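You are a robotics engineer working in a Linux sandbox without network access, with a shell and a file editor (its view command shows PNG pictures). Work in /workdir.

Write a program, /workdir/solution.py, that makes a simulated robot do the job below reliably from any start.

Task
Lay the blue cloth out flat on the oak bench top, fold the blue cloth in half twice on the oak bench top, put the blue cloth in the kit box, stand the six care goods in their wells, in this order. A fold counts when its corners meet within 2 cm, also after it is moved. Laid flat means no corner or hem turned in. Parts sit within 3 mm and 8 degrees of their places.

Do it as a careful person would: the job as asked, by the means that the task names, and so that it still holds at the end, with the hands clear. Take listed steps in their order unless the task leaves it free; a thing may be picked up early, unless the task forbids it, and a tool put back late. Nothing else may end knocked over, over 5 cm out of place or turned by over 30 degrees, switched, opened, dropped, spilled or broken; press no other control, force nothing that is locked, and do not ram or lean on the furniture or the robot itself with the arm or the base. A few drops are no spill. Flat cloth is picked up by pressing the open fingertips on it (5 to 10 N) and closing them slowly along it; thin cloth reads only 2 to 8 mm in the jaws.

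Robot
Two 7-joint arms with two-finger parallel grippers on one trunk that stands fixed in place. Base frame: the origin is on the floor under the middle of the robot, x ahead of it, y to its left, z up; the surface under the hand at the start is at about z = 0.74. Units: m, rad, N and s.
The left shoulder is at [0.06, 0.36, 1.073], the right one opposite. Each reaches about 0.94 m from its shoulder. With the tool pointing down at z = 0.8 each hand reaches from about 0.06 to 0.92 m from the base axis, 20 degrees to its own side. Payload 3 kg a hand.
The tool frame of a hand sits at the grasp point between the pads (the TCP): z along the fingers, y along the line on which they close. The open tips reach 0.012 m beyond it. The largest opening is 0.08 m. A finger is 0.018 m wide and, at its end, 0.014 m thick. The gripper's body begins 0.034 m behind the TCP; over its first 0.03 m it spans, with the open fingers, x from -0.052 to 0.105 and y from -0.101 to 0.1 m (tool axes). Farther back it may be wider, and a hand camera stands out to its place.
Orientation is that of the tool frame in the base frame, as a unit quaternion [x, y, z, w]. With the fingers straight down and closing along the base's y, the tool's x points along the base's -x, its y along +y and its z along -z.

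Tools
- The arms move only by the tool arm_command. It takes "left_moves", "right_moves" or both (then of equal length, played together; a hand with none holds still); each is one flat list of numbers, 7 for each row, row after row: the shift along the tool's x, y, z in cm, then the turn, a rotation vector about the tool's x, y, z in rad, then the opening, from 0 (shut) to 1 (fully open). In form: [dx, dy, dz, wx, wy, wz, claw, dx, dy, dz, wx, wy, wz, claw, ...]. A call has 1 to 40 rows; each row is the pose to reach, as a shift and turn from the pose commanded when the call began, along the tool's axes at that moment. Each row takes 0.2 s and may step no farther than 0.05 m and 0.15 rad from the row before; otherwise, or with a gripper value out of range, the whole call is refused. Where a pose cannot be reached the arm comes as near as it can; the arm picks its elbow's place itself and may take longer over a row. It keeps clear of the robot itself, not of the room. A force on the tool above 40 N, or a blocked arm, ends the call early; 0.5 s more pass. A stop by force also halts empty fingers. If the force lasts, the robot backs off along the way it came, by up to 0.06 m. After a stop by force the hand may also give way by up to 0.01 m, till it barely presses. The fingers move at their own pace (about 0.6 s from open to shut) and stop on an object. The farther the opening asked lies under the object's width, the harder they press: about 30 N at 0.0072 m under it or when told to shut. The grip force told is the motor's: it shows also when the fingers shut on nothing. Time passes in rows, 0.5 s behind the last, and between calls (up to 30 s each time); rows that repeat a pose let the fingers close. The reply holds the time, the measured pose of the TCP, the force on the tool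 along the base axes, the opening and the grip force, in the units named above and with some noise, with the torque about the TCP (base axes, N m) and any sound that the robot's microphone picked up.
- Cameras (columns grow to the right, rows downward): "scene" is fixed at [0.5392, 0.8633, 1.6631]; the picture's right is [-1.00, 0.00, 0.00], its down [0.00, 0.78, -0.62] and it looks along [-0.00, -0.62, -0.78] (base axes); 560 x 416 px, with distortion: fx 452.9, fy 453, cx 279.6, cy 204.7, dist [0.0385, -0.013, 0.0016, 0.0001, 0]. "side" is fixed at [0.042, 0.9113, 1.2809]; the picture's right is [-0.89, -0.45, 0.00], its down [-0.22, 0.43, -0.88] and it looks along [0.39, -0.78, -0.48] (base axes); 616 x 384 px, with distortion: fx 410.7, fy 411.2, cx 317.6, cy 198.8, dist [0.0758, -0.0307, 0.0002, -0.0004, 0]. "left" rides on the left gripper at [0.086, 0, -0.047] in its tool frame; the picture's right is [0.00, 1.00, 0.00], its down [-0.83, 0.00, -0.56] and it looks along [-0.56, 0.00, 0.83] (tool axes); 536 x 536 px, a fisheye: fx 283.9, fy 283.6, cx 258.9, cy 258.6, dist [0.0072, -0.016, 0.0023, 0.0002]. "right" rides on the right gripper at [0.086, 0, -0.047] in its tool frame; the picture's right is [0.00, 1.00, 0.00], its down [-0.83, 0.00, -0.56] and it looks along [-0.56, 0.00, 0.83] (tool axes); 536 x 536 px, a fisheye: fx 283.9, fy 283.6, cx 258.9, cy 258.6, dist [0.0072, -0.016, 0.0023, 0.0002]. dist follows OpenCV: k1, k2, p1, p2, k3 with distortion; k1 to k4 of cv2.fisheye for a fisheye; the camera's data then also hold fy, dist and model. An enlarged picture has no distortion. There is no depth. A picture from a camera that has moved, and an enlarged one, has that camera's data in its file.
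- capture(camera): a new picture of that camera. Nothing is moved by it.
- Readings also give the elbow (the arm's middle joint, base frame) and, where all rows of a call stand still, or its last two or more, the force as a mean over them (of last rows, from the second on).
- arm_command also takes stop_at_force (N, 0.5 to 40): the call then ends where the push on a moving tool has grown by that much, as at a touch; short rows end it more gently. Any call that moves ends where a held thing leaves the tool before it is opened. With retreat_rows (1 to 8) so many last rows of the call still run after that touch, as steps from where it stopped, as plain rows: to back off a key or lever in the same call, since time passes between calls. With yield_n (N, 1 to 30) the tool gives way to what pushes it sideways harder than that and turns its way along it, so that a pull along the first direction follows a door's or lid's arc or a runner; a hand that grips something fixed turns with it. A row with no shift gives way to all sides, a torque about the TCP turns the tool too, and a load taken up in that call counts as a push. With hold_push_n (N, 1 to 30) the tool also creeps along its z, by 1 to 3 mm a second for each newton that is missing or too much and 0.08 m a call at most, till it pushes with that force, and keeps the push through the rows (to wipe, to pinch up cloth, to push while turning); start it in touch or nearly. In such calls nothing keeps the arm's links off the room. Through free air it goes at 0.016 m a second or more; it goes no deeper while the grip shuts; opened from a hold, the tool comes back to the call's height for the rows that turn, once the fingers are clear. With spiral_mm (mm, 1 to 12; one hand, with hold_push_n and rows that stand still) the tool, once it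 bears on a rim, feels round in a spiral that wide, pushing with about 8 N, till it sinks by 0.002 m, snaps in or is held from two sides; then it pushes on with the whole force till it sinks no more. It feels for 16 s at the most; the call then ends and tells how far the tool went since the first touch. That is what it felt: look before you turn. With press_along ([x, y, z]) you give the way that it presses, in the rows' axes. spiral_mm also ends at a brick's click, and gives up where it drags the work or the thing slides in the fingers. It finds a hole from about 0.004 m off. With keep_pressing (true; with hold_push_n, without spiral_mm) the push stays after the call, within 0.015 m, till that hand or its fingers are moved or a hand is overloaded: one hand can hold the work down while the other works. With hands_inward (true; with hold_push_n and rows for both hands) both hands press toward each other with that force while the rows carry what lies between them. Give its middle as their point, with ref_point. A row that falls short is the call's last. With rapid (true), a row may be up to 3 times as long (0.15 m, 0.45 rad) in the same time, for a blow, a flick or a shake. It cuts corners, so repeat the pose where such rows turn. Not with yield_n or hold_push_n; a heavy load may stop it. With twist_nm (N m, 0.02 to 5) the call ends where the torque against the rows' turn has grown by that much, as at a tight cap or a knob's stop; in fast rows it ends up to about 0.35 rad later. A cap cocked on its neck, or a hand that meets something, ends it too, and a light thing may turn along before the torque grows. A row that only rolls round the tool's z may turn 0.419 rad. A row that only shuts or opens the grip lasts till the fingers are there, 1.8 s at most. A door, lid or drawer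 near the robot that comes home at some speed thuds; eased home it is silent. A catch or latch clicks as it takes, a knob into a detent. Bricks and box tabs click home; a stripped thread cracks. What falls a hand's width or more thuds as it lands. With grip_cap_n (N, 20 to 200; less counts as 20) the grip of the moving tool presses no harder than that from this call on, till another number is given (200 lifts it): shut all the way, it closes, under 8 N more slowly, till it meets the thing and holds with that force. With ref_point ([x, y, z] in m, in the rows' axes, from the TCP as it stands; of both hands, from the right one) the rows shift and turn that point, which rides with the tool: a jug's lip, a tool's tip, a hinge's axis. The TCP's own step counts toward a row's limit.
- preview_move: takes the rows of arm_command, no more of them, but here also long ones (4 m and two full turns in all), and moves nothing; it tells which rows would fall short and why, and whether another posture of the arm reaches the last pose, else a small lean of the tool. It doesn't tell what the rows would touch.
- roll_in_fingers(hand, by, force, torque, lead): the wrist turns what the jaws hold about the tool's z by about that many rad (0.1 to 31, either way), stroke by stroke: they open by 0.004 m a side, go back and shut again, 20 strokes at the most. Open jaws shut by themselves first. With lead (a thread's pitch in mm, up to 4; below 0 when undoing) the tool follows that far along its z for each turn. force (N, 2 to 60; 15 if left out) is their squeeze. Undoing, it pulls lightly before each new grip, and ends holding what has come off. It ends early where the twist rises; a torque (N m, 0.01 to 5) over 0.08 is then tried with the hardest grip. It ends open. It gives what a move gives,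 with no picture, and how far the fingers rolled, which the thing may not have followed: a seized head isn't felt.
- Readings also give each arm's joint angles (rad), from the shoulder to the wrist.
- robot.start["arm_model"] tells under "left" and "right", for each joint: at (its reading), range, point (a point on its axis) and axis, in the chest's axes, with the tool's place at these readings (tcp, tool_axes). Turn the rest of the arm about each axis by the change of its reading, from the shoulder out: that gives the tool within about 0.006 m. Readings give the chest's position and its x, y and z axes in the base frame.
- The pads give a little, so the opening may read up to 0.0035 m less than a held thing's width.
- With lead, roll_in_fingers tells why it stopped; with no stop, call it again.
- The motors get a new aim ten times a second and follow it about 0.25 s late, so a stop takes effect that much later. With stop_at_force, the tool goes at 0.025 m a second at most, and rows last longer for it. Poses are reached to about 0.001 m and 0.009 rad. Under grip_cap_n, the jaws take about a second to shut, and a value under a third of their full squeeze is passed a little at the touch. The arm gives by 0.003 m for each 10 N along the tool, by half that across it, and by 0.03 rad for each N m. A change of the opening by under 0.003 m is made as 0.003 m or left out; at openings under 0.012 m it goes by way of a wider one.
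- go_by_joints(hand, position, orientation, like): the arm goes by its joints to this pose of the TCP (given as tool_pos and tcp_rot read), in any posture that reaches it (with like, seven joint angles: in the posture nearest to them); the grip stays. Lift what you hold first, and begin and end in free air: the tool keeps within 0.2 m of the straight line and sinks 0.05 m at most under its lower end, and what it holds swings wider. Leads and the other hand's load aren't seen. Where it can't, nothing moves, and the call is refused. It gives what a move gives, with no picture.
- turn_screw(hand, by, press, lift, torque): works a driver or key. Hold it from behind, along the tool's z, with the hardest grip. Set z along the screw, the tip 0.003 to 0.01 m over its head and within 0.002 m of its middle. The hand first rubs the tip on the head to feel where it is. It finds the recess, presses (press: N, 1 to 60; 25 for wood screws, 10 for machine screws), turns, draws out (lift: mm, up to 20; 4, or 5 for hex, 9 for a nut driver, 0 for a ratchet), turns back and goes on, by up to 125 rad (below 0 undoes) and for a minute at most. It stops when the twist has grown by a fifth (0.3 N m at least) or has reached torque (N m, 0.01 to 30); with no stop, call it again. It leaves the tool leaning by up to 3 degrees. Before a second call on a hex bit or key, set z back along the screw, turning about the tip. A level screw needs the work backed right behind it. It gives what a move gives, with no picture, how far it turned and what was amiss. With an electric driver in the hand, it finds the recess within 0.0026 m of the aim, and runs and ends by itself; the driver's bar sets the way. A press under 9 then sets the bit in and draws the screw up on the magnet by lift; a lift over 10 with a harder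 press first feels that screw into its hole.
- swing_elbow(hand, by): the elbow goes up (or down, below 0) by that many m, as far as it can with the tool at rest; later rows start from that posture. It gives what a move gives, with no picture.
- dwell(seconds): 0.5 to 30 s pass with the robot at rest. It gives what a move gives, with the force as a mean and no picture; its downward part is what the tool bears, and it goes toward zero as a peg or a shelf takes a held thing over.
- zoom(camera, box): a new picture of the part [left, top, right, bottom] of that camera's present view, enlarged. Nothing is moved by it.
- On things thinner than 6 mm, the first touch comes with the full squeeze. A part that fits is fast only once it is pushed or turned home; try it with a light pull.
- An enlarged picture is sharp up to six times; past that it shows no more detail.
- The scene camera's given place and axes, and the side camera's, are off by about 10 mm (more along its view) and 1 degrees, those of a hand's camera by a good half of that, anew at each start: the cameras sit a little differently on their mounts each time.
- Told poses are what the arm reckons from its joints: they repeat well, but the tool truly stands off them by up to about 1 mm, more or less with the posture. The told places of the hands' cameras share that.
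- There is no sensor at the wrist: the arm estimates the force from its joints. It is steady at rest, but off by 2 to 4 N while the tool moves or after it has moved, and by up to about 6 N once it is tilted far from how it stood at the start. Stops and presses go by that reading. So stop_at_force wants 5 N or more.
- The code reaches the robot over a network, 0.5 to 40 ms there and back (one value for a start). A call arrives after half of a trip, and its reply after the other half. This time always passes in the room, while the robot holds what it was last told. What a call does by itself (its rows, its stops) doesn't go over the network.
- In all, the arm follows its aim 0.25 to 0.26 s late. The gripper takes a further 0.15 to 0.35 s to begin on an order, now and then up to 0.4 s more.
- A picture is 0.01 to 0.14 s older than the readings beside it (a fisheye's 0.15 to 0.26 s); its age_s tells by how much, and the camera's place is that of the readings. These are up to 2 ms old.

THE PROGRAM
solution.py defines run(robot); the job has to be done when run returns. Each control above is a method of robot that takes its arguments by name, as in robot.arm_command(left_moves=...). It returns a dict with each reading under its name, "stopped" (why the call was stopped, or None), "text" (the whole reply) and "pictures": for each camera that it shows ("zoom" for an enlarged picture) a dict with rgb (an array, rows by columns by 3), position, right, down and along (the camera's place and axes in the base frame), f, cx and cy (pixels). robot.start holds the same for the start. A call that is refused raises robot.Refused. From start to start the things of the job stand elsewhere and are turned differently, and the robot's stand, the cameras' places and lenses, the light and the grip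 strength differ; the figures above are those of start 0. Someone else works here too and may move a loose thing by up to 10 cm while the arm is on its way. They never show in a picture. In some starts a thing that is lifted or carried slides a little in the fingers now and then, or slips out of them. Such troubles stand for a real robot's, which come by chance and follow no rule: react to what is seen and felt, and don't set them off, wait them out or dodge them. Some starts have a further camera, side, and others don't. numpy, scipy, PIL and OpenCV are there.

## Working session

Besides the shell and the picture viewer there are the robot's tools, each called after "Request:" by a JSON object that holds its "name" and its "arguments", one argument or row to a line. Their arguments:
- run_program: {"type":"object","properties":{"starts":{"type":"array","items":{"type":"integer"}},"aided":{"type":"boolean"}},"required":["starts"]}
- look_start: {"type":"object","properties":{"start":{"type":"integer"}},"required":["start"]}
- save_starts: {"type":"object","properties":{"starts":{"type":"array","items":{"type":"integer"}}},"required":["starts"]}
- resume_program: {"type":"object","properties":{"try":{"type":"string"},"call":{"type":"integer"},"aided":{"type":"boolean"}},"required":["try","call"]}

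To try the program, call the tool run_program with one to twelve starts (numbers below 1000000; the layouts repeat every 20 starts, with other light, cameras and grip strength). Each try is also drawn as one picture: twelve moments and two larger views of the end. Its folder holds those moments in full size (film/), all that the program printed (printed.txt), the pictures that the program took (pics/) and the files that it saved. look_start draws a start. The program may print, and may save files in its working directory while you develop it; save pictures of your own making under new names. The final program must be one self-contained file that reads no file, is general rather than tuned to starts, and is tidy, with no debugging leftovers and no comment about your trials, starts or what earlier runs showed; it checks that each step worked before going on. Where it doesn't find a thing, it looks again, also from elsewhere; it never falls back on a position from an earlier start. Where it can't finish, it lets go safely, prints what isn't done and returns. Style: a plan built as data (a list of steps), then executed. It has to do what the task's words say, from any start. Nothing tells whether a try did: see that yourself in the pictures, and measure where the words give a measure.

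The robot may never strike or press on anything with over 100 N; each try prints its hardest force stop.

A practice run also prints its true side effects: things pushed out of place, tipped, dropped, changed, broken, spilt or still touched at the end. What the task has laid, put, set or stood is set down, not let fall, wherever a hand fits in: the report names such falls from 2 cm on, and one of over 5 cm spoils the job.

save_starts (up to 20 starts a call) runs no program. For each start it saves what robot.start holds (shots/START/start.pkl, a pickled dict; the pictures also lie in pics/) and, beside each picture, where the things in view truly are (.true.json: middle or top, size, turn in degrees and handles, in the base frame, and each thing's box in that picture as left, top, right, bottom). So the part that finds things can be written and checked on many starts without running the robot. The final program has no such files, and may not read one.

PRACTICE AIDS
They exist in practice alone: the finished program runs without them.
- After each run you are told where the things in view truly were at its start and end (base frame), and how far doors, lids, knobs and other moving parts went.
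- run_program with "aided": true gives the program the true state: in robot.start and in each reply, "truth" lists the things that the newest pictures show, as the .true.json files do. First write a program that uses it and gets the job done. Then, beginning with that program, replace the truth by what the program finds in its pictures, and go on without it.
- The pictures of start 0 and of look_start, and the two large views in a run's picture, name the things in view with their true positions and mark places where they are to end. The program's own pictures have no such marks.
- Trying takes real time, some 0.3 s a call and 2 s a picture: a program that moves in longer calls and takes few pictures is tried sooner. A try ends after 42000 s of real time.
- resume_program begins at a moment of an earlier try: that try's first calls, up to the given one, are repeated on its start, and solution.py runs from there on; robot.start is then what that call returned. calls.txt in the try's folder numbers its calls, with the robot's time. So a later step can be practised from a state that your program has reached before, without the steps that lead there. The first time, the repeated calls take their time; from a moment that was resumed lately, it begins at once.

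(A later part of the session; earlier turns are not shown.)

```bash
cd /workdir && sed -n 278,335p src/g_cloth.py; cat src/h_plan.py; cat src/d_shape.py
```

```text
        if flaps:
            cloth.rise(poses)
        else:
            slack = np.clip(CLOTH_SIDE * np.sqrt(2) - 0.002 - norm(across), 0.002, 0.08)
            cloth.press_and_slide({h: slack / 2 * outward[h] for h in HANDS}, 0.0)

    def tucks(self, shape):
        """The corners that seem to be turned under: laying the cloth down the other way up will bring them out."""
        if self.over or not self.held:
            return []
        flaps = [tip.xy for tip in shape.flaps() if norm(tip.xy - self.held).min() > 0.15]
        if not flaps and len(self.ironed) >= 3 and shape.is_nearly_square():
            return [shape.worst_corner()]
        if not flaps and shape.share > 0.72 and self.stalls % 3 == 2:
            return sorted(shape.frame, key=lambda xy: norm(xy - self.held).min())[2:]
        return flaps

    def rehang(self, shape):
        """Hangs the cloth by two corners and lays it down again; begins anew if that has long been of no use."""
        self.stalls = 0 if shape.share > self.largest + 0.04 else self.stalls + 1
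        self.heaps = self.heaps + 1 if shape.share < 0.7 else 0
        tucks = self.tucks(shape)
        self.largest, self.ironed, self.skimmed, over = max(self.largest, shape.share), [], [], bool(tucks)
        if over:
            avoid, dislike = tucks, 1.5
        else:
            avoid, dislike = self.held, 3.0 if self.over else 0.9 * (shape.share > 0.56)
        stuck = not self.over and (self.stalls >= 10 or min(self.stalls, self.heaps) >= 4)
        juts = shape.points[:, 1].max() > self.room.edges[3] - 0.01
        poses = not stuck and not juts and self.best_pair(shape, avoid, dislike, deep=shape.share < 0.65 and self.stalls % 2)
        if poses:
            self.stretch_and_lay(shape, poses, over)
            self.held, self.over = [xy_of(self.arms.pose(hand)) for hand in HANDS], over
        else:
            self.begin()
            self.tow(shape, aloft=stuck)

    def best_pair(self, shape, avoid, dislike, deep):
        """The poses for the two vertices most worth holding, or None. One place to avoid costs `dislike`, two far more."""
        def merit_of(a, b):
            avoided = sum(any(norm(vertex.xy - xy) < 0.08 for xy in avoid) for vertex in (a, b))
            return pair_merit(shape, a, b) - dislike * avoided - 3 * (avoided == 2)

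        pairs = [(merit_of(a, b), a, b) for a, b in permutations(shape.vertices, 2)
                 if norm(a.xy - b.xy) > 0.13 and abs(wrap(heading(a.xy - b.xy) - np.pi / 2)) < 1.62]
        best = (max((pair[0] for pair in pairs), default=0) - 1.5 - (dislike + 0.5) * len(avoid), None)
        for merit, a, b in sorted(pairs, key=lambda pair: -pair[0]):
            if merit < best[0]:
                break
            spots = [spot_at(a, deep), spot_at(b, deep)]
            turn = wrap(np.pi / 2 - heading(spots[0].xy - spots[1].xy))
            cost, poses = self.cloth.pinch_pair(spots, SWINGS, turn)
            best = max(best, (merit - 0.8 * cost - 0.25 * abs(turn), poses), key=lambda option: option[0])
        return best[1]

    def tow(self, shape, aloft):
        """Drags the cloth to the work square; from the box's side, or if it is there already, it goes through the air."""
        cloth, work = self.cloth, self.room.work


# ---------------------------------------------------------------- the plan

# undo: how to let go after a failure; back: how many steps earlier to begin again; vital: later steps depend on it
Step = namedtuple("Step", "name action undo tries back vital", defaults=(3, 0, True))


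def make_plan(arms):
    room = Room(arms)
    goods, cloth = Goods(arms, room), Cloth(arms, room)
    spreader, folder = Spreader(cloth), Folder(cloth)
    return [
        Step("look over the bench", room.survey, arms.part_hands),
        *[Step(f"get the {good.name} out of the cloth's way", partial(goods.clear_away, good), goods.let_go,
               tries=5, vital=False) for good in GOODS],
        Step("lay the cloth out flat", spreader.spread, cloth.let_go, tries=1),
        Step("fold the cloth in half", folder.fold_first, cloth.let_go, tries=20, back=1),
        Step("slide the cloth's end over the bench's edge", folder.slide_over_edge, cloth.let_go, tries=20, back=2),
        Step("fold the cloth in half again", folder.fold_second, cloth.let_go, tries=20, back=3),
        Step("smooth the folded cloth", folder.smooth_pack, cloth.let_go, tries=20, back=4),
        Step("slide the folded cloth to the kit box", folder.bring_to_box, cloth.let_go, tries=20, back=5),
        Step("put the cloth in the kit box", folder.stow, cloth.let_go, tries=20, back=6),
        *[Step(f"stand the {good.name} in its well", partial(goods.stand_in_well, good), goods.let_go,
               tries=5, vital=False) for good in GOODS],
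        Step("have every good in its well", goods.check_all, goods.let_go, tries=4, back=len(GOODS), vital=False),
        Step("have the cloth still folded in the box", partial(folder.check_stowed, 0.016), arms.part_hands,
             tries=2, vital=False),
    ]


def execute(plan):
    """Takes the steps in their order, repeating those that fail. Returns the names of those not done."""
    failures, done, index = Counter(), set(), 0
    while index < len(plan):
        step = plan[index]
        try:
            step.action()
            done.add(index)
            index += 1
        except MISHAPS as trouble:
            print(f"could not {step.name}: {trouble}")
            with suppress(*MISHAPS):
                step.undo()
            failures[index] += 1
            done -= set(range(index - step.back, index + 1)) if step.vital else {index}
            if failures[index] < step.tries:
                index -= step.back
            elif step.vital:
                break
            else:
                failures[index] = 0
                index += 1
    return [step.name for index, step in enumerate(plan) if index not in done]


def run(robot):
    arms = Arms(robot)
    left_undone = execute(make_plan(arms))
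    with suppress(Trouble):
        arms.travel({hand: parked(hand) for hand in HANDS})
    print("not done: " + "; ".join(left_undone) if left_undone else "the job is done")

# ---------------------------------------------------------------- the cloth's outline

CLOTH_SIDE = 0.285
BLUNT = 0.0095                  # a corner that falls this short is turned in
STEP = 0.002                    # between the points of an outline

# inward: heading of the bisector; squareness: near 1 for a right angle with straight legs
Vertex = namedtuple("Vertex", "index xy inward angle squareness")
# xy: where two hems would meet; short: how far before that the cloth ends
Tip = namedtuple("Tip", "xy outward short")


class Shape:
    """The outline of the cloth from above, counter-clockwise."""

    def __init__(self, outline):
        ring = np.vstack([outline, outline[:1]])
        run = np.r_[0, np.cumsum(norm(np.diff(ring, axis=0)))]
        points = np.array([np.interp(np.arange(0, run[-1], STEP), run, column) for column in ring.T]).T
        area = cross(points, np.roll(points, -1, 0)).sum() / 2
        self.points, self.area = points[::int(np.sign(area))], abs(area)
        self.share = self.area / CLOTH_SIDE ** 2
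        moments = cv2.moments(np.float32(self.points))
        self.middle = np.array([moments["m10"], moments["m01"]]) / moments["m00"]
        self.frame = frame = cv2.boxPoints(cv2.minAreaRect(np.float32(self.points * 1000))) / 1000
        self.centre = frame.mean(0)
        self.sides = sorted((frame[1] - frame[0], frame[2] - frame[1]), key=norm)
        self.missing = norm(frame[:, None] - self.points).min(1).max()      # of the worst corner of the frame
        self.vertices = self.find_vertices()
        self.corners = [max(self.vertices, key=lambda v: v.xy @ (corner - self.centre), default=None) for corner in frame]

    def stretch(self, first, last):
        return self.points[np.arange(first, last + 1) % len(self.points)]

    def find_vertices(self, leg=14):
        ahead, behind = (np.roll(self.points, k, 0) - self.points for k in (-leg, leg))
        angle = np.arctan2(cross(ahead, behind), (ahead * behind).sum(1)) % (2 * np.pi)
        sharpest = np.min([np.roll(angle, k) for k in range(-leg, leg + 1)], axis=0)
        vertices = []
        for i in np.flatnonzero((angle == sharpest) & (angle < 2.4)):
            legs = [self.stretch(i + 2, i + 25), self.stretch(i - 25, i - 2)[::-1]]
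            opening = (heading(legs[1][-1] - legs[1][0]) - heading(legs[0][-1] - legs[0][0])) % (2 * np.pi)
            squareness = np.exp(-((opening - np.pi / 2) / 0.35) ** 2 - (max(map(bulge, legs)) / 0.005) ** 2)
            vertices.append(Vertex(i, self.points[i], heading(ahead[i]) + angle[i] / 2, angle[i], squareness))
        return vertices

    def bulge_between(self, a, b):
        """How far the outline strays from the straight line between two vertices, on the nearer way round."""
        i, j = sorted((a.index, b.index))
        return min(bulge(self.stretch(i, j)), bulge(self.stretch(j, i + len(self.points))))

    def spans(self, apart):
        """The lengths between corners that are so many apart: 1 for the hems, 2 for the diagonals."""
        places = np.array([corner.xy for corner in self.corners])
        return norm(places - np.roll(places, -apart, 0))

    def lies_open(self):
        """Whether it all but fills a rectangle of about its own size."""
        short, long = norm(np.array(self.sides))
        return (self.share > 0.68 and self.area > 0.86 * short * long and long < CLOTH_SIDE + 0.035
                and len(self.vertices) >= 2 and self.missing < 0.06)

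    def is_nearly_square(self):
        return self.lies_open() and self.share > 0.86 and self.spans(1).min() > 0.17

    def tip_at(self, corner):
        """Extends the two hems near a corner of the frame until they meet."""
        outward = unit(heading(corner - self.centre))
        away = norm(self.points - corner)
        near = self.points[np.abs(away - max(0.075, 0.04 + 1.45 * away.min())) < 0.03]
        hems = [near[side * cross(near - corner, outward) > 0] for side in (1, -1)]
        (p, u), (q, v) = ((hem.mean(0), np.linalg.svd(hem - hem.mean(0))[2][0]) for hem in hems)
        meet = p + u * cross(q - p, v) / cross(u, v)
        return Tip(meet, outward, float(((meet - self.points) @ outward).min()))

    def tips(self):
        return [self.tip_at(corner) for corner in self.frame]

    def flaps(self):
        """The tips at which a cloth that lies open is turned in."""
        return [tip for tip in self.tips() if tip.short > BLUNT] if self.lies_open() else []

    def worst_corner(self):
        """The place of the corner whose hems and diagonal are shortest."""
        return self.corners[np.argmin(self.spans(1) + self.spans(2) + self.spans(3))].xy

    def middle_lines(self):
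        """The middle of the four corners, and the two lines that join the middles of opposite hems."""
        places = np.array([corner.xy for corner in self.corners])
        middles = (places + np.roll(places, -1, 0)) / 2
        return places.mean(0), middles[:2] - middles[2:]

    def is_flat(self, slack):
        """Whether all four tips show, and no hem or diagonal is short by more than this."""
        return (self.is_nearly_square() and self.share > 0.93 and max(tip.short for tip in self.tips()) < BLUNT
                and max(corner.angle for corner in self.corners) < 2.0 and self.spans(1).min() > CLOTH_SIDE - slack
                and self.spans(2).min() > np.sqrt(2) * (CLOTH_SIDE - slack))

    def is_oblong(self, short, long, within, rounded):
        """Whether it fills a rectangle of about this size, out to corners that are rounded by no more than that."""
        size = norm(np.array(self.sides))
        return bool(len(self.vertices) >= 4 and np.abs(size - [short, long]).max() < within
                    and self.missing < rounded and self.area > (size[0] - rounded) * (size[1] - rounded))

    def places_near(self, xy):
        """Places spread over the cloth, well inside its outline, the nearest to this one first."""
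        outline = np.float32(self.points)
        grid = product(*(np.arange(column.min(), column.max(), 0.02) for column in self.points.T))
        inside = [np.array(place) for place in grid if cv2.pointPolygonTest(outline, place, True) > 0.012]
        return sorted(inside, key=lambda place: norm(place - xy))


def bulge(points):
    chord = points[-1] - points[0]
    return np.abs(cross(points - points[0], chord)).max() / max(norm(chord), 1e-6)


def leg_towards(vertex, other):
    """The heading of that leg of a vertex which points more towards the other vertex."""
    return vertex.inward + vertex.angle / 2 * np.sign(wrap(heading(other.xy - vertex.xy) - vertex.inward))


def pair_merit(shape, a, b):
    """How likely two vertices are the ends of one hem."""
    length = norm(a.xy - b.xy)
    hem = np.exp(-(shape.bulge_between(a, b) / 0.025) ** 2 - ((length - CLOTH_SIDE + 0.005) / 0.03) ** 2)
    pointed = sum(min(2.4 - vertex.angle, 0.8) for vertex in (a, b))
    in_line = sum(np.exp(-(wrap(leg_towards(v, w) - heading(w.xy - v.xy)) / 0.35) ** 2) for v, w in ((a, b), (b, a)))
    return a.squareness + b.squareness + 2 * hem + 0.5 * pointed + 0.4 * in_line + 2 * (1 - abs(length / CLOTH_SIDE - 1))
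```

```bash
cd /workdir && cat src/a_core.py
```

```text
"""Spread a cloth, fold it twice, put it in the kit box and stand six care goods in their wells."""
from collections import Counter, namedtuple
from contextlib import suppress
from functools import partial
from itertools import chain, permutations, product

import cv2
import numpy as np
from scipy.optimize import least_squares, minimize
from scipy.spatial.transform import Rotation

HANDS = ("left", "right")
SHOULDER = {"left": np.array([0.06, 0.36, 1.073]), "right": np.array([0.06, -0.36, 1.073])}
SIDE = {"left": 1, "right": -1}
UPPER_ARM, FOREARM = 0.3266, 0.3928
ELBOW_KINKS = (0.2554, 0.2116)  # how far these two stand off the arm's line when the joints read 0
BENCH_Z = 0.74
TIP = 0.012                     # the fingertips reach this far beyond the TCP
FULL_GAP = 0.08
CLEAR_Z = 0.90                  # a TCP this high passes over everything on the bench
CAMERA_ON_TOOL = np.array([0.086, 0.0, -0.047])

# yaw: the way the hand's camera faces; lean: the way the fingers point (rad); gap: jaw opening
Pose = namedtuple("Pose", "x y z yaw lean_x lean_y gap", defaults=(0.0, 0.0, 0.0, FULL_GAP))


class Trouble(Exception):
    """A motion or a step did not come out as planned."""


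MISHAPS = (Trouble, ValueError, LookupError, ArithmeticError, np.linalg.LinAlgError, cv2.error)    # or a picture made no sense


# ---------------------------------------------------------------- geometry

def unit(angle):
    return np.array([np.cos(angle), np.sin(angle)])


def heading(v):
    return float(np.arctan2(v[1], v[0]))


def norm(v):
    return np.linalg.norm(v, axis=-1)


def cross(a, b):
    return a[..., 0] * b[..., 1] - a[..., 1] * b[..., 0]


def wrap(angle, centre=0.0, period=2 * np.pi):
    return (angle - centre + period / 2) % period - period / 2 + centre


def turned(v, angle):
    return np.asarray(v) @ np.array([unit(angle), unit(angle + np.pi / 2)])


def at_height(xy, z):
    xy = np.asarray(xy, float)
    return np.concatenate([xy, np.broadcast_to(z, xy.shape[:-1])[..., None]], -1)


def xy_of(pose):
    return np.array(pose[:2])


def shifted(pose, by, dz=0.0):
    return pose._replace(x=pose.x + by[0], y=pose.y + by[1], z=pose.z + dz)


def leant(pose, by):
    return pose._replace(lean_x=pose.lean_x + by[0], lean_y=pose.lean_y + by[1])


def rotation_of(pose):
    return (Rotation.from_rotvec([pose.lean_y, -pose.lean_x, 0])
            * Rotation.from_euler("z", pose.yaw) * Rotation.from_quat([0, 1, 0, 0]))


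def middle_yaw(hand, xy):
    """The yaw at which the last joint is in the middle of its range."""
    return heading(np.asarray(xy) - SHOULDER[hand][:2]) - SIDE[hand] * np.pi / 4


def wrist_of(hand, pose):
    """From the shoulder to the wrist, with the elbow up."""
    along = rotation_of(pose).apply([0, 0, 1])
    flange = np.array(pose[:3]) - 0.21 * along - SHOULDER[hand]
    outward = at_height(unit(heading(flange)), 0.0)
    outward -= along * (outward @ along)
    return flange - 0.088 * outward / norm(outward)


def posture(hand, pose):
    """The joint angles for a pose, with the elbow over the line from the shoulder to the hand; rough if it leans aside."""
    def angle(a, b, opposite):
        return np.arccos(np.clip((a * a + b * b - opposite ** 2) / (2 * a * b), -1, 1))

    wrist, outward = wrist_of(hand, pose), heading(xy_of(pose) - SHOULDER[hand][:2])
    shoulder = np.arctan2(wrist[:2] @ unit(outward), wrist[2]) - angle(UPPER_ARM, norm(wrist), FOREARM) - ELBOW_KINKS[0]
    elbow = np.pi - angle(UPPER_ARM, FOREARM, norm(wrist)) + sum(ELBOW_KINKS)
    return [-SIDE[hand] * outward, shoulder, 0, elbow, 0, np.pi - shoulder - elbow - unit(outward) @ pose[4:6],
            SIDE[hand] * (pose.yaw - outward)]


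def in_reach(hand, pose):
    return (0.222 < norm(wrist_of(hand, pose)) < 0.70 and abs(pose.yaw - middle_yaw(hand, pose[:2])) < 2.65
            and posture(hand, pose)[5] > -0.55)


def within_reach(hand, pose):
    """The pose, leant towards or away from the shoulder as little as it takes to reach it without a flip of the wrist."""
    outward = unit(heading(xy_of(pose) - SHOULDER[hand][:2]))
    options = (leant(pose, lean * outward) for lean in sorted(np.arange(-0.7, 0.9, 0.05), key=abs))
    return next((option for option in options
                 if 0.235 < norm(wrist_of(hand, option)) < 0.69 and posture(hand, option)[5] > -0.05), pose)


def wrist_strain(hand, pose):
    """How nearly the hand is in line with the forearm, where the arm moves jerkily."""
    return max(0.25 - posture(hand, pose)[5], 0.0)


def eased(hand, pose):
    """The pose, leant a little about the line on which the fingers close if that relieves the wrist."""
    outward = unit(heading(xy_of(pose) - SHOULDER[hand][:2]))
    return leant(pose, -min(wrist_strain(hand, pose), 0.2) * (outward @ unit(pose.yaw)) * unit(pose.yaw))


def arm_balls(hand, pose):
    """Balls that cover a hand and its forearm, as rows of x, y, z and radius."""
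    on_tool = np.array([(0, y, -0.065, 0.04) for y in np.linspace(-0.07, 0.07, 5)]
                       + [(x, 0, -0.055, 0.027) for x in (-0.028, 0.05, 0.085)]
                       + [(0, 0, z, 0.055) for z in (-0.13, -0.17, -0.21, -0.25)])
    wrist = wrist_of(hand, pose)
    sag = np.sqrt(max(0.365 ** 2 - norm(wrist / 2) ** 2, 0.0))
    forearm = SHOULDER[hand] + np.linspace(wrist, 0.45 * wrist + [0, 0, sag], 8)
    return np.vstack([np.c_[rotation_of(pose).apply(on_tool[:, :3]) + pose[:3], on_tool[:, 3]],
                      at_height(forearm, 0.098)])


def room_between(a, b):
    """The least room between two sets of balls."""
    return (norm(a[:, None, :3] - b[:, :3]) - a[:, 3:] - b[:, 3]).min()


def pitched(xy, z, yaw, pitch, gap=FULL_GAP):
    """A pose whose fingers lean about the line on which they close; above 0 away from the camera."""
    return Pose(*xy, z, yaw, *(pitch * unit(yaw)), gap)


def pitch_of(pose):
    return float(unit(pose.yaw) @ pose[4:6])


def hand_points(pose):
    """Points over the underside of a hand: fingers, body and camera."""
    fingers = [(x, side * (pose.gap / 2 + t * thick), z) for x in (-0.009, 0.009) for side in (-1, 1)
               for t in (0, 0.5, 1) for z, thick in ((TIP, 0.014), (-0.008, 0.014), (-0.022, 0.026))]
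    body = list(product(np.linspace(-0.033, 0.033, 5), np.linspace(-0.103, 0.103, 14), [-0.034]))
    stalks = list(product([-0.052, 0.066, 0.085, 0.105], [-0.025, 0, 0.025], [-0.034]))
    wrist = [(*(0.06 * unit(a)), -0.12) for a in np.arange(8) * np.pi / 4]
    return rotation_of(pose).apply(fingers + body + stalks + wrist) + pose[:3]


def clearance(pose, posts, walls):
    """The least room between a hand and the walls or upright posts (rows of x, y, radius, top)."""
    points = hand_points(pose)
    room = np.maximum(norm(points[:, None, :2] - posts[:, :2]) - posts[:, 2], points[:, 2:] - posts[:, 3])
    return min(room.min(initial=1.0), walls[0] - points[:, 0].max(), points[:, 1].min() - walls[1],
               points[:, 2].min(where=np.arange(len(points)) >= 36, initial=1.0) - BENCH_Z)


def camera_place(pose):
    return rotation_of(pose).apply(CAMERA_ON_TOOL) + pose[:3]


def camera_at(xy, yaw, height, pitch):
    """The pose that puts the hand's camera at this height over xy."""
    x, y, z = at_height(xy, BENCH_Z + height) - camera_place(pitched((0, 0), 0, yaw, pitch))
    return pitched((x, y), z, yaw, pitch)


def view_pose(hand, xy, yaw, height, lean=0.3):
    """The pose that puts the hand's camera at this height as nearly over xy as it gets, looking nearly straight down."""
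    pose = camera_at(xy, yaw, height, -lean)
    outward = unit(heading(xy_of(pose) - SHOULDER[hand][:2]))
    nearby = (shifted(pose, by * outward) for by in sorted(np.arange(-0.7, 0.3, 0.01), key=abs))
    return next((near for near in nearby if 0.25 < norm(wrist_of(hand, near)) < 0.67), pose)


# ---------------------------------------------------------------- cameras

OAK = np.array([190.0, 155.0, 110.0])


def balanced(rgb):
    """The picture, smoothed a little and scaled so that the bench top has its usual colour."""
    image = cv2.GaussianBlur(np.asarray(rgb, np.float32), (0, 0), 0.7)
    r, g, b = np.moveaxis(image, -1, 0)
    oak = (r > 50) & (r > g) & (g > 1.08 * b) & (r > 1.25 * b)
    gain = OAK / np.median(image[oak], axis=0) if oak.sum() > 500 else 1.0
    return (image * gain).astype(np.float32)


def warmth(colour):
    """About 0.26 on oak, near 0 on grey things, below 0 on blue ones."""
    return (colour[..., 0] - colour[..., 2]) / (colour[..., 0] + colour[..., 2] + 10)


def largest_blob(mask):
    _, labels, stats, _ = cv2.connectedComponentsWithStats(mask.astype(np.uint8))
    return labels == 1 + np.argmax(stats[1:, cv2.CC_STAT_AREA]) if len(stats) > 1 else labels > 0


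def outlines(mask, low, grain):
    """The outer outlines of a plan's mask, as places, with their areas."""
    found = cv2.findContours(mask.astype(np.uint8), cv2.RETR_EXTERNAL, cv2.CHAIN_APPROX_NONE)[0]
    return [(c[:, 0, ::-1] * grain + low, cv2.contourArea(c) * grain ** 2) for c in found]


class View:
    """A picture of a hand's fisheye camera, with the means to go between pixels and places."""

    def __init__(self, picture, mount=np.zeros(6)):
        self.picture = picture
        self.colour = balanced(picture["rgb"])
        self.hsv = cv2.cvtColor(self.colour, cv2.COLOR_RGB2HSV)
        self.focal = np.array([picture["f"], picture.get("fy", picture["f"])])
        self.centre = np.array([picture["cx"], picture["cy"]])
        self.lens = np.r_[picture["dist"][::-1], 1.0]
        self.remount(mount)

    def remount(self, mount):
        """Corrects the told camera place by a shift and a turn, both in the camera's axes."""
        told = np.array([self.picture[k] for k in ("right", "down", "along")], float).T
        self.origin = np.array(self.picture["position"], float) + told @ mount[:3]
        self.axes = told @ Rotation.from_rotvec(mount[3:]).as_matrix()

    def pixels(self, points):
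        d = (np.asarray(points, float) - self.origin) @ self.axes
        r = np.maximum(norm(d[..., :2]), 1e-9)
        angle = np.minimum(np.arctan2(r, d[..., 2]), 1.5)
        bent = angle * np.polyval(self.lens, angle ** 2)
        return self.centre + self.focal * d[..., :2] * (bent / r)[..., None]

    def rays(self, pixels):
        d = (np.asarray(pixels, float) - self.centre) / self.focal
        bent = np.maximum(norm(d), 1e-9)
        angle = bent
        for _ in range(5):
            angle = bent / np.polyval(self.lens, angle ** 2)
        return at_height(d * (np.sin(angle) / bent)[..., None], np.cos(angle)) @ self.axes.T

    def places(self, pixels, z):
        """Where the rays of these pixels meet the level plane at height z."""
        rays = self.rays(pixels)
        return self.origin[:2] + rays[..., :2] * (z - self.origin[2]) / np.minimum(rays[..., 2:], -1e-3)

    def sample(self, image, points):
        """The values of an image-sized array at a two-dimensional array of points."""
        uv = self.pixels(points).astype(np.float32)
        return cv2.remap(image, uv[..., 0], uv[..., 1], cv2.INTER_LINEAR)

    def plan(self, low, high, z, grain):
        """The level plane at height z seen from above: cell [i, j] lies at low + grain * (i, j)."""
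        grid = np.meshgrid(*(np.arange(a, b, grain) for a, b in zip(low, high)), indexing="ij")
        return self.sample(self.colour, at_height(np.stack(grid, -1), z))


# ---------------------------------------------------------------- arms

class Arms:
    """Moves the hands through poses given in the base frame and keeps the latest readings."""

    def __init__(self, robot):
        self.robot = robot
        self.readings = dict(robot.start)
        self.asked_gap = {h: FULL_GAP if self.gap(h) > FULL_GAP / 2 else 0.0 for h in HANDS}
        self.mount = {h: np.zeros(6) for h in HANDS}
        self.walls = (np.inf, -np.inf)          # x of the wall ahead, y of the wall on the right

    def call(self, control, **arguments):
        try:
            reply = getattr(self.robot, control)(**arguments)
        except self.robot.Refused as refusal:
            raise Trouble(f"{control} was refused: {refusal}")
        self.readings.update(reply)
        return reply

    def clock(self):
        return float(self.readings["clock"])

    def gap(self, hand):
        return float(self.readings[hand + "_opening"])

    def force(self, hand):
        return np.array(self.readings[hand + "_force"], float)

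    def pose(self, hand):
        position = self.readings[hand + "_tool_pos"]
        rotation = Rotation.from_quat(self.readings[hand + "_tcp_rot"])
        along = rotation.apply([0, 0, 1])
        lean = unit(heading(along)) * np.arctan2(norm(along[:2]), -along[2])
        upright = Rotation.from_rotvec([-lean[1], lean[0], 0]) * rotation
        yaw = wrap(heading(upright.apply([-1, 0, 0])), middle_yaw(hand, position[:2]))
        return Pose(*position, yaw, *lean, self.asked_gap[hand])

    def span(self):
        return norm(xy_of(self.pose("left")) - xy_of(self.pose("right")))

    def look(self, hand):
        return View(self.call("capture", camera=hand)["pictures"][hand], self.mount[hand])

    def rows(self, hand, poses):
        now = self.pose(hand)
        back = rotation_of(now).inv()
        return [round(float(v), 5) for p in poses
                for v in (*back.apply(np.subtract(p[:3], now[:3])) * 100,
                          *(back * rotation_of(p)).as_rotvec(), np.clip(p.gap / FULL_GAP, 0, 1))]

    def move(self, ways, step=0.045, lead=0, rest=0, **options):
        """Takes each hand through its list of poses, together. Returns why it stopped, or None."""
        last = {h: self.pose(h) for h in ways}
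        paths = {h: [last[h]] * lead for h in ways}
        for i in range(max(map(len, ways.values()))):
            goal = {h: way[min(i, len(way) - 1)] for h, way in ways.items()}
            change = {h: np.subtract(goal[h], last[h]) for h in ways}
            count = int(np.ceil(max(max(norm(c[:3]) / step, norm(c[3:6]) / 0.13) for c in change.values())))
            if count == 0 and (i == 0 or any(c[6] for c in change.values())):
                count = 1
            for h in ways:
                paths[h] += [Pose(*(last[h] + change[h] * (k + 1) / count))._replace(gap=goal[h].gap)
                             for k in range(count)]
            last = goal
        paths = {h: path + path[-1:] * rest for h, path in paths.items()}
        rows = 40 if all(np.ptp([p.yaw for p in path]) < 2.6 for path in paths.values()) else 20
        for i in range(0, max(map(len, paths.values())), rows):
            part = {h: path[i:i + rows] for h, path in paths.items()}
            reply = self.call("arm_command", **{h + "_moves": self.rows(h, part[h]) for h in ways}, **options)
            self.asked_gap.update({h: part[h][-1].gap for h in ways})
            if reply["stopped"]:
                return reply["stopped"]
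        return None

    def go(self, ways, within=0.015, **options):
        """Like move, but the hands have to arrive."""
        stopped = self.move(ways, **options)
        if stopped:
            raise Trouble(f"stopped on the way: {stopped}")
        for hand, way in ways.items():
            miss = np.subtract(self.pose(hand), way[-1])
            if norm(miss[:3]) > within or norm(miss[3:6]) > 10 * within:
                raise Trouble(f"the {hand} hand fell short")
            self.tuck_elbow(hand)

    def tuck_elbow(self, hand):
        """Swings the elbow back up if it has sunk to one side, where it could meet a wall."""
        elbow = np.subtract(self.readings[hand + "_elbow"], SHOULDER[hand])
        if abs(cross(unit(heading(wrist_of(hand, self.pose(hand)))), elbow)) > 0.12:
            self.call("swing_elbow", hand=hand, by=0.3)

    def route(self, hand, goal):
        """Up, off the walls, round the shoulder rather than past it, and down to the goal."""
        def inside(pose):
            return pose._replace(x=min(pose.x, self.walls[0] - 0.14), y=max(pose.y, self.walls[1] + 0.14))

        start, end = (p._replace(z=max(p.z, CLEAR_Z)) for p in (self.pose(hand), goal))
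        half = Pose(*np.add(inside(start), inside(end)) / 2)._replace(gap=goal.gap)
        out = [xy_of(p) - SHOULDER[hand][:2] for p in (half, start, end)]
        detour = max(0.0, min(0.36, (norm(out[1]) + norm(out[2])) / 2) - norm(out[0]))
        return [start, inside(start), shifted(half, unit(heading(out[0])) * detour), inside(end), end, goal]

    def travel(self, goals, **options):
        self.go({h: self.route(h, goal) for h, goal in goals.items()}, **options)

    def reach(self, goal, **options):
        """Takes the right hand there. Beside the wall it turns first, by its joints: turning on the way swings the elbow out."""
        start, inside = self.route("right", goal)[:2]
        turn = goal.yaw - middle_yaw("right", goal[:2]) - inside.yaw + middle_yaw("right", inside[:2])
        if self.has_strayed("right") or abs(turn) > 0.6 and self.walls[1] > SHOULDER["right"][1] - 0.3:
            inside = inside._replace(z=max(inside.z, CLEAR_Z + 0.04))
            self.go({"right": [start, inside]}, **options)
            self.by_joints("right", inside._replace(yaw=inside.yaw + turn))
        self.travel({"right": goal}, **options)

    def has_strayed(self, hand):
        """Whether the upper arm is wound round."""
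        return abs(self.readings[hand + "_joint angles"][2]) > 0.45

    def by_joints(self, hand, pose):
        with suppress(Trouble):
            self.call("go_by_joints", hand=hand, position=[float(v) for v in pose[:3]],
                      orientation=rotation_of(pose).as_quat().tolist(), like=[float(v) for v in posture(hand, pose)])

    def look_from(self, hand, poses):
        """A picture of this hand's camera, once the hands are at about these poses, high over the bench."""
        self.travel(poses, within=0.06, rest=1)
        view = self.look(hand)
        for moved in filter(self.has_strayed, poses):
            self.by_joints(moved, self.pose(moved))
        return view

    def park_left(self):
        if norm(np.subtract(self.pose("left"), parked("left"))[:4]) > 0.05:
            self.travel({"left": parked("left")}, within=0.06)

    def part_hands(self):
        """Moves the hands up, away from each other and away from their shoulders, as far as they will go."""
        across = unit(heading(xy_of(self.pose("left")) - xy_of(self.pose("right")))) + [0, 1]
        for hand in HANDS * 2:
            self.tuck_elbow(hand)
            pose = self.pose(hand)
            out = xy_of(pose) - SHOULDER[hand][:2]
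            away = 0.02 * SIDE[hand] * across * (self.span() < 0.5) + np.clip(0.4 - norm(out), 0, 0.06) * unit(heading(out))
            self.move({hand: [within_reach(hand, shifted(pose, away, 0.03 * (pose.z < 1.0)))]})

    def set_gap(self, hands, gap, **options):
        self.move({h: [self.pose(h)._replace(gap=gap)] for h in hands}, **options)


def parked(hand):
    return Pose(0.56, 0.38 * SIDE[hand], 1.02)
```

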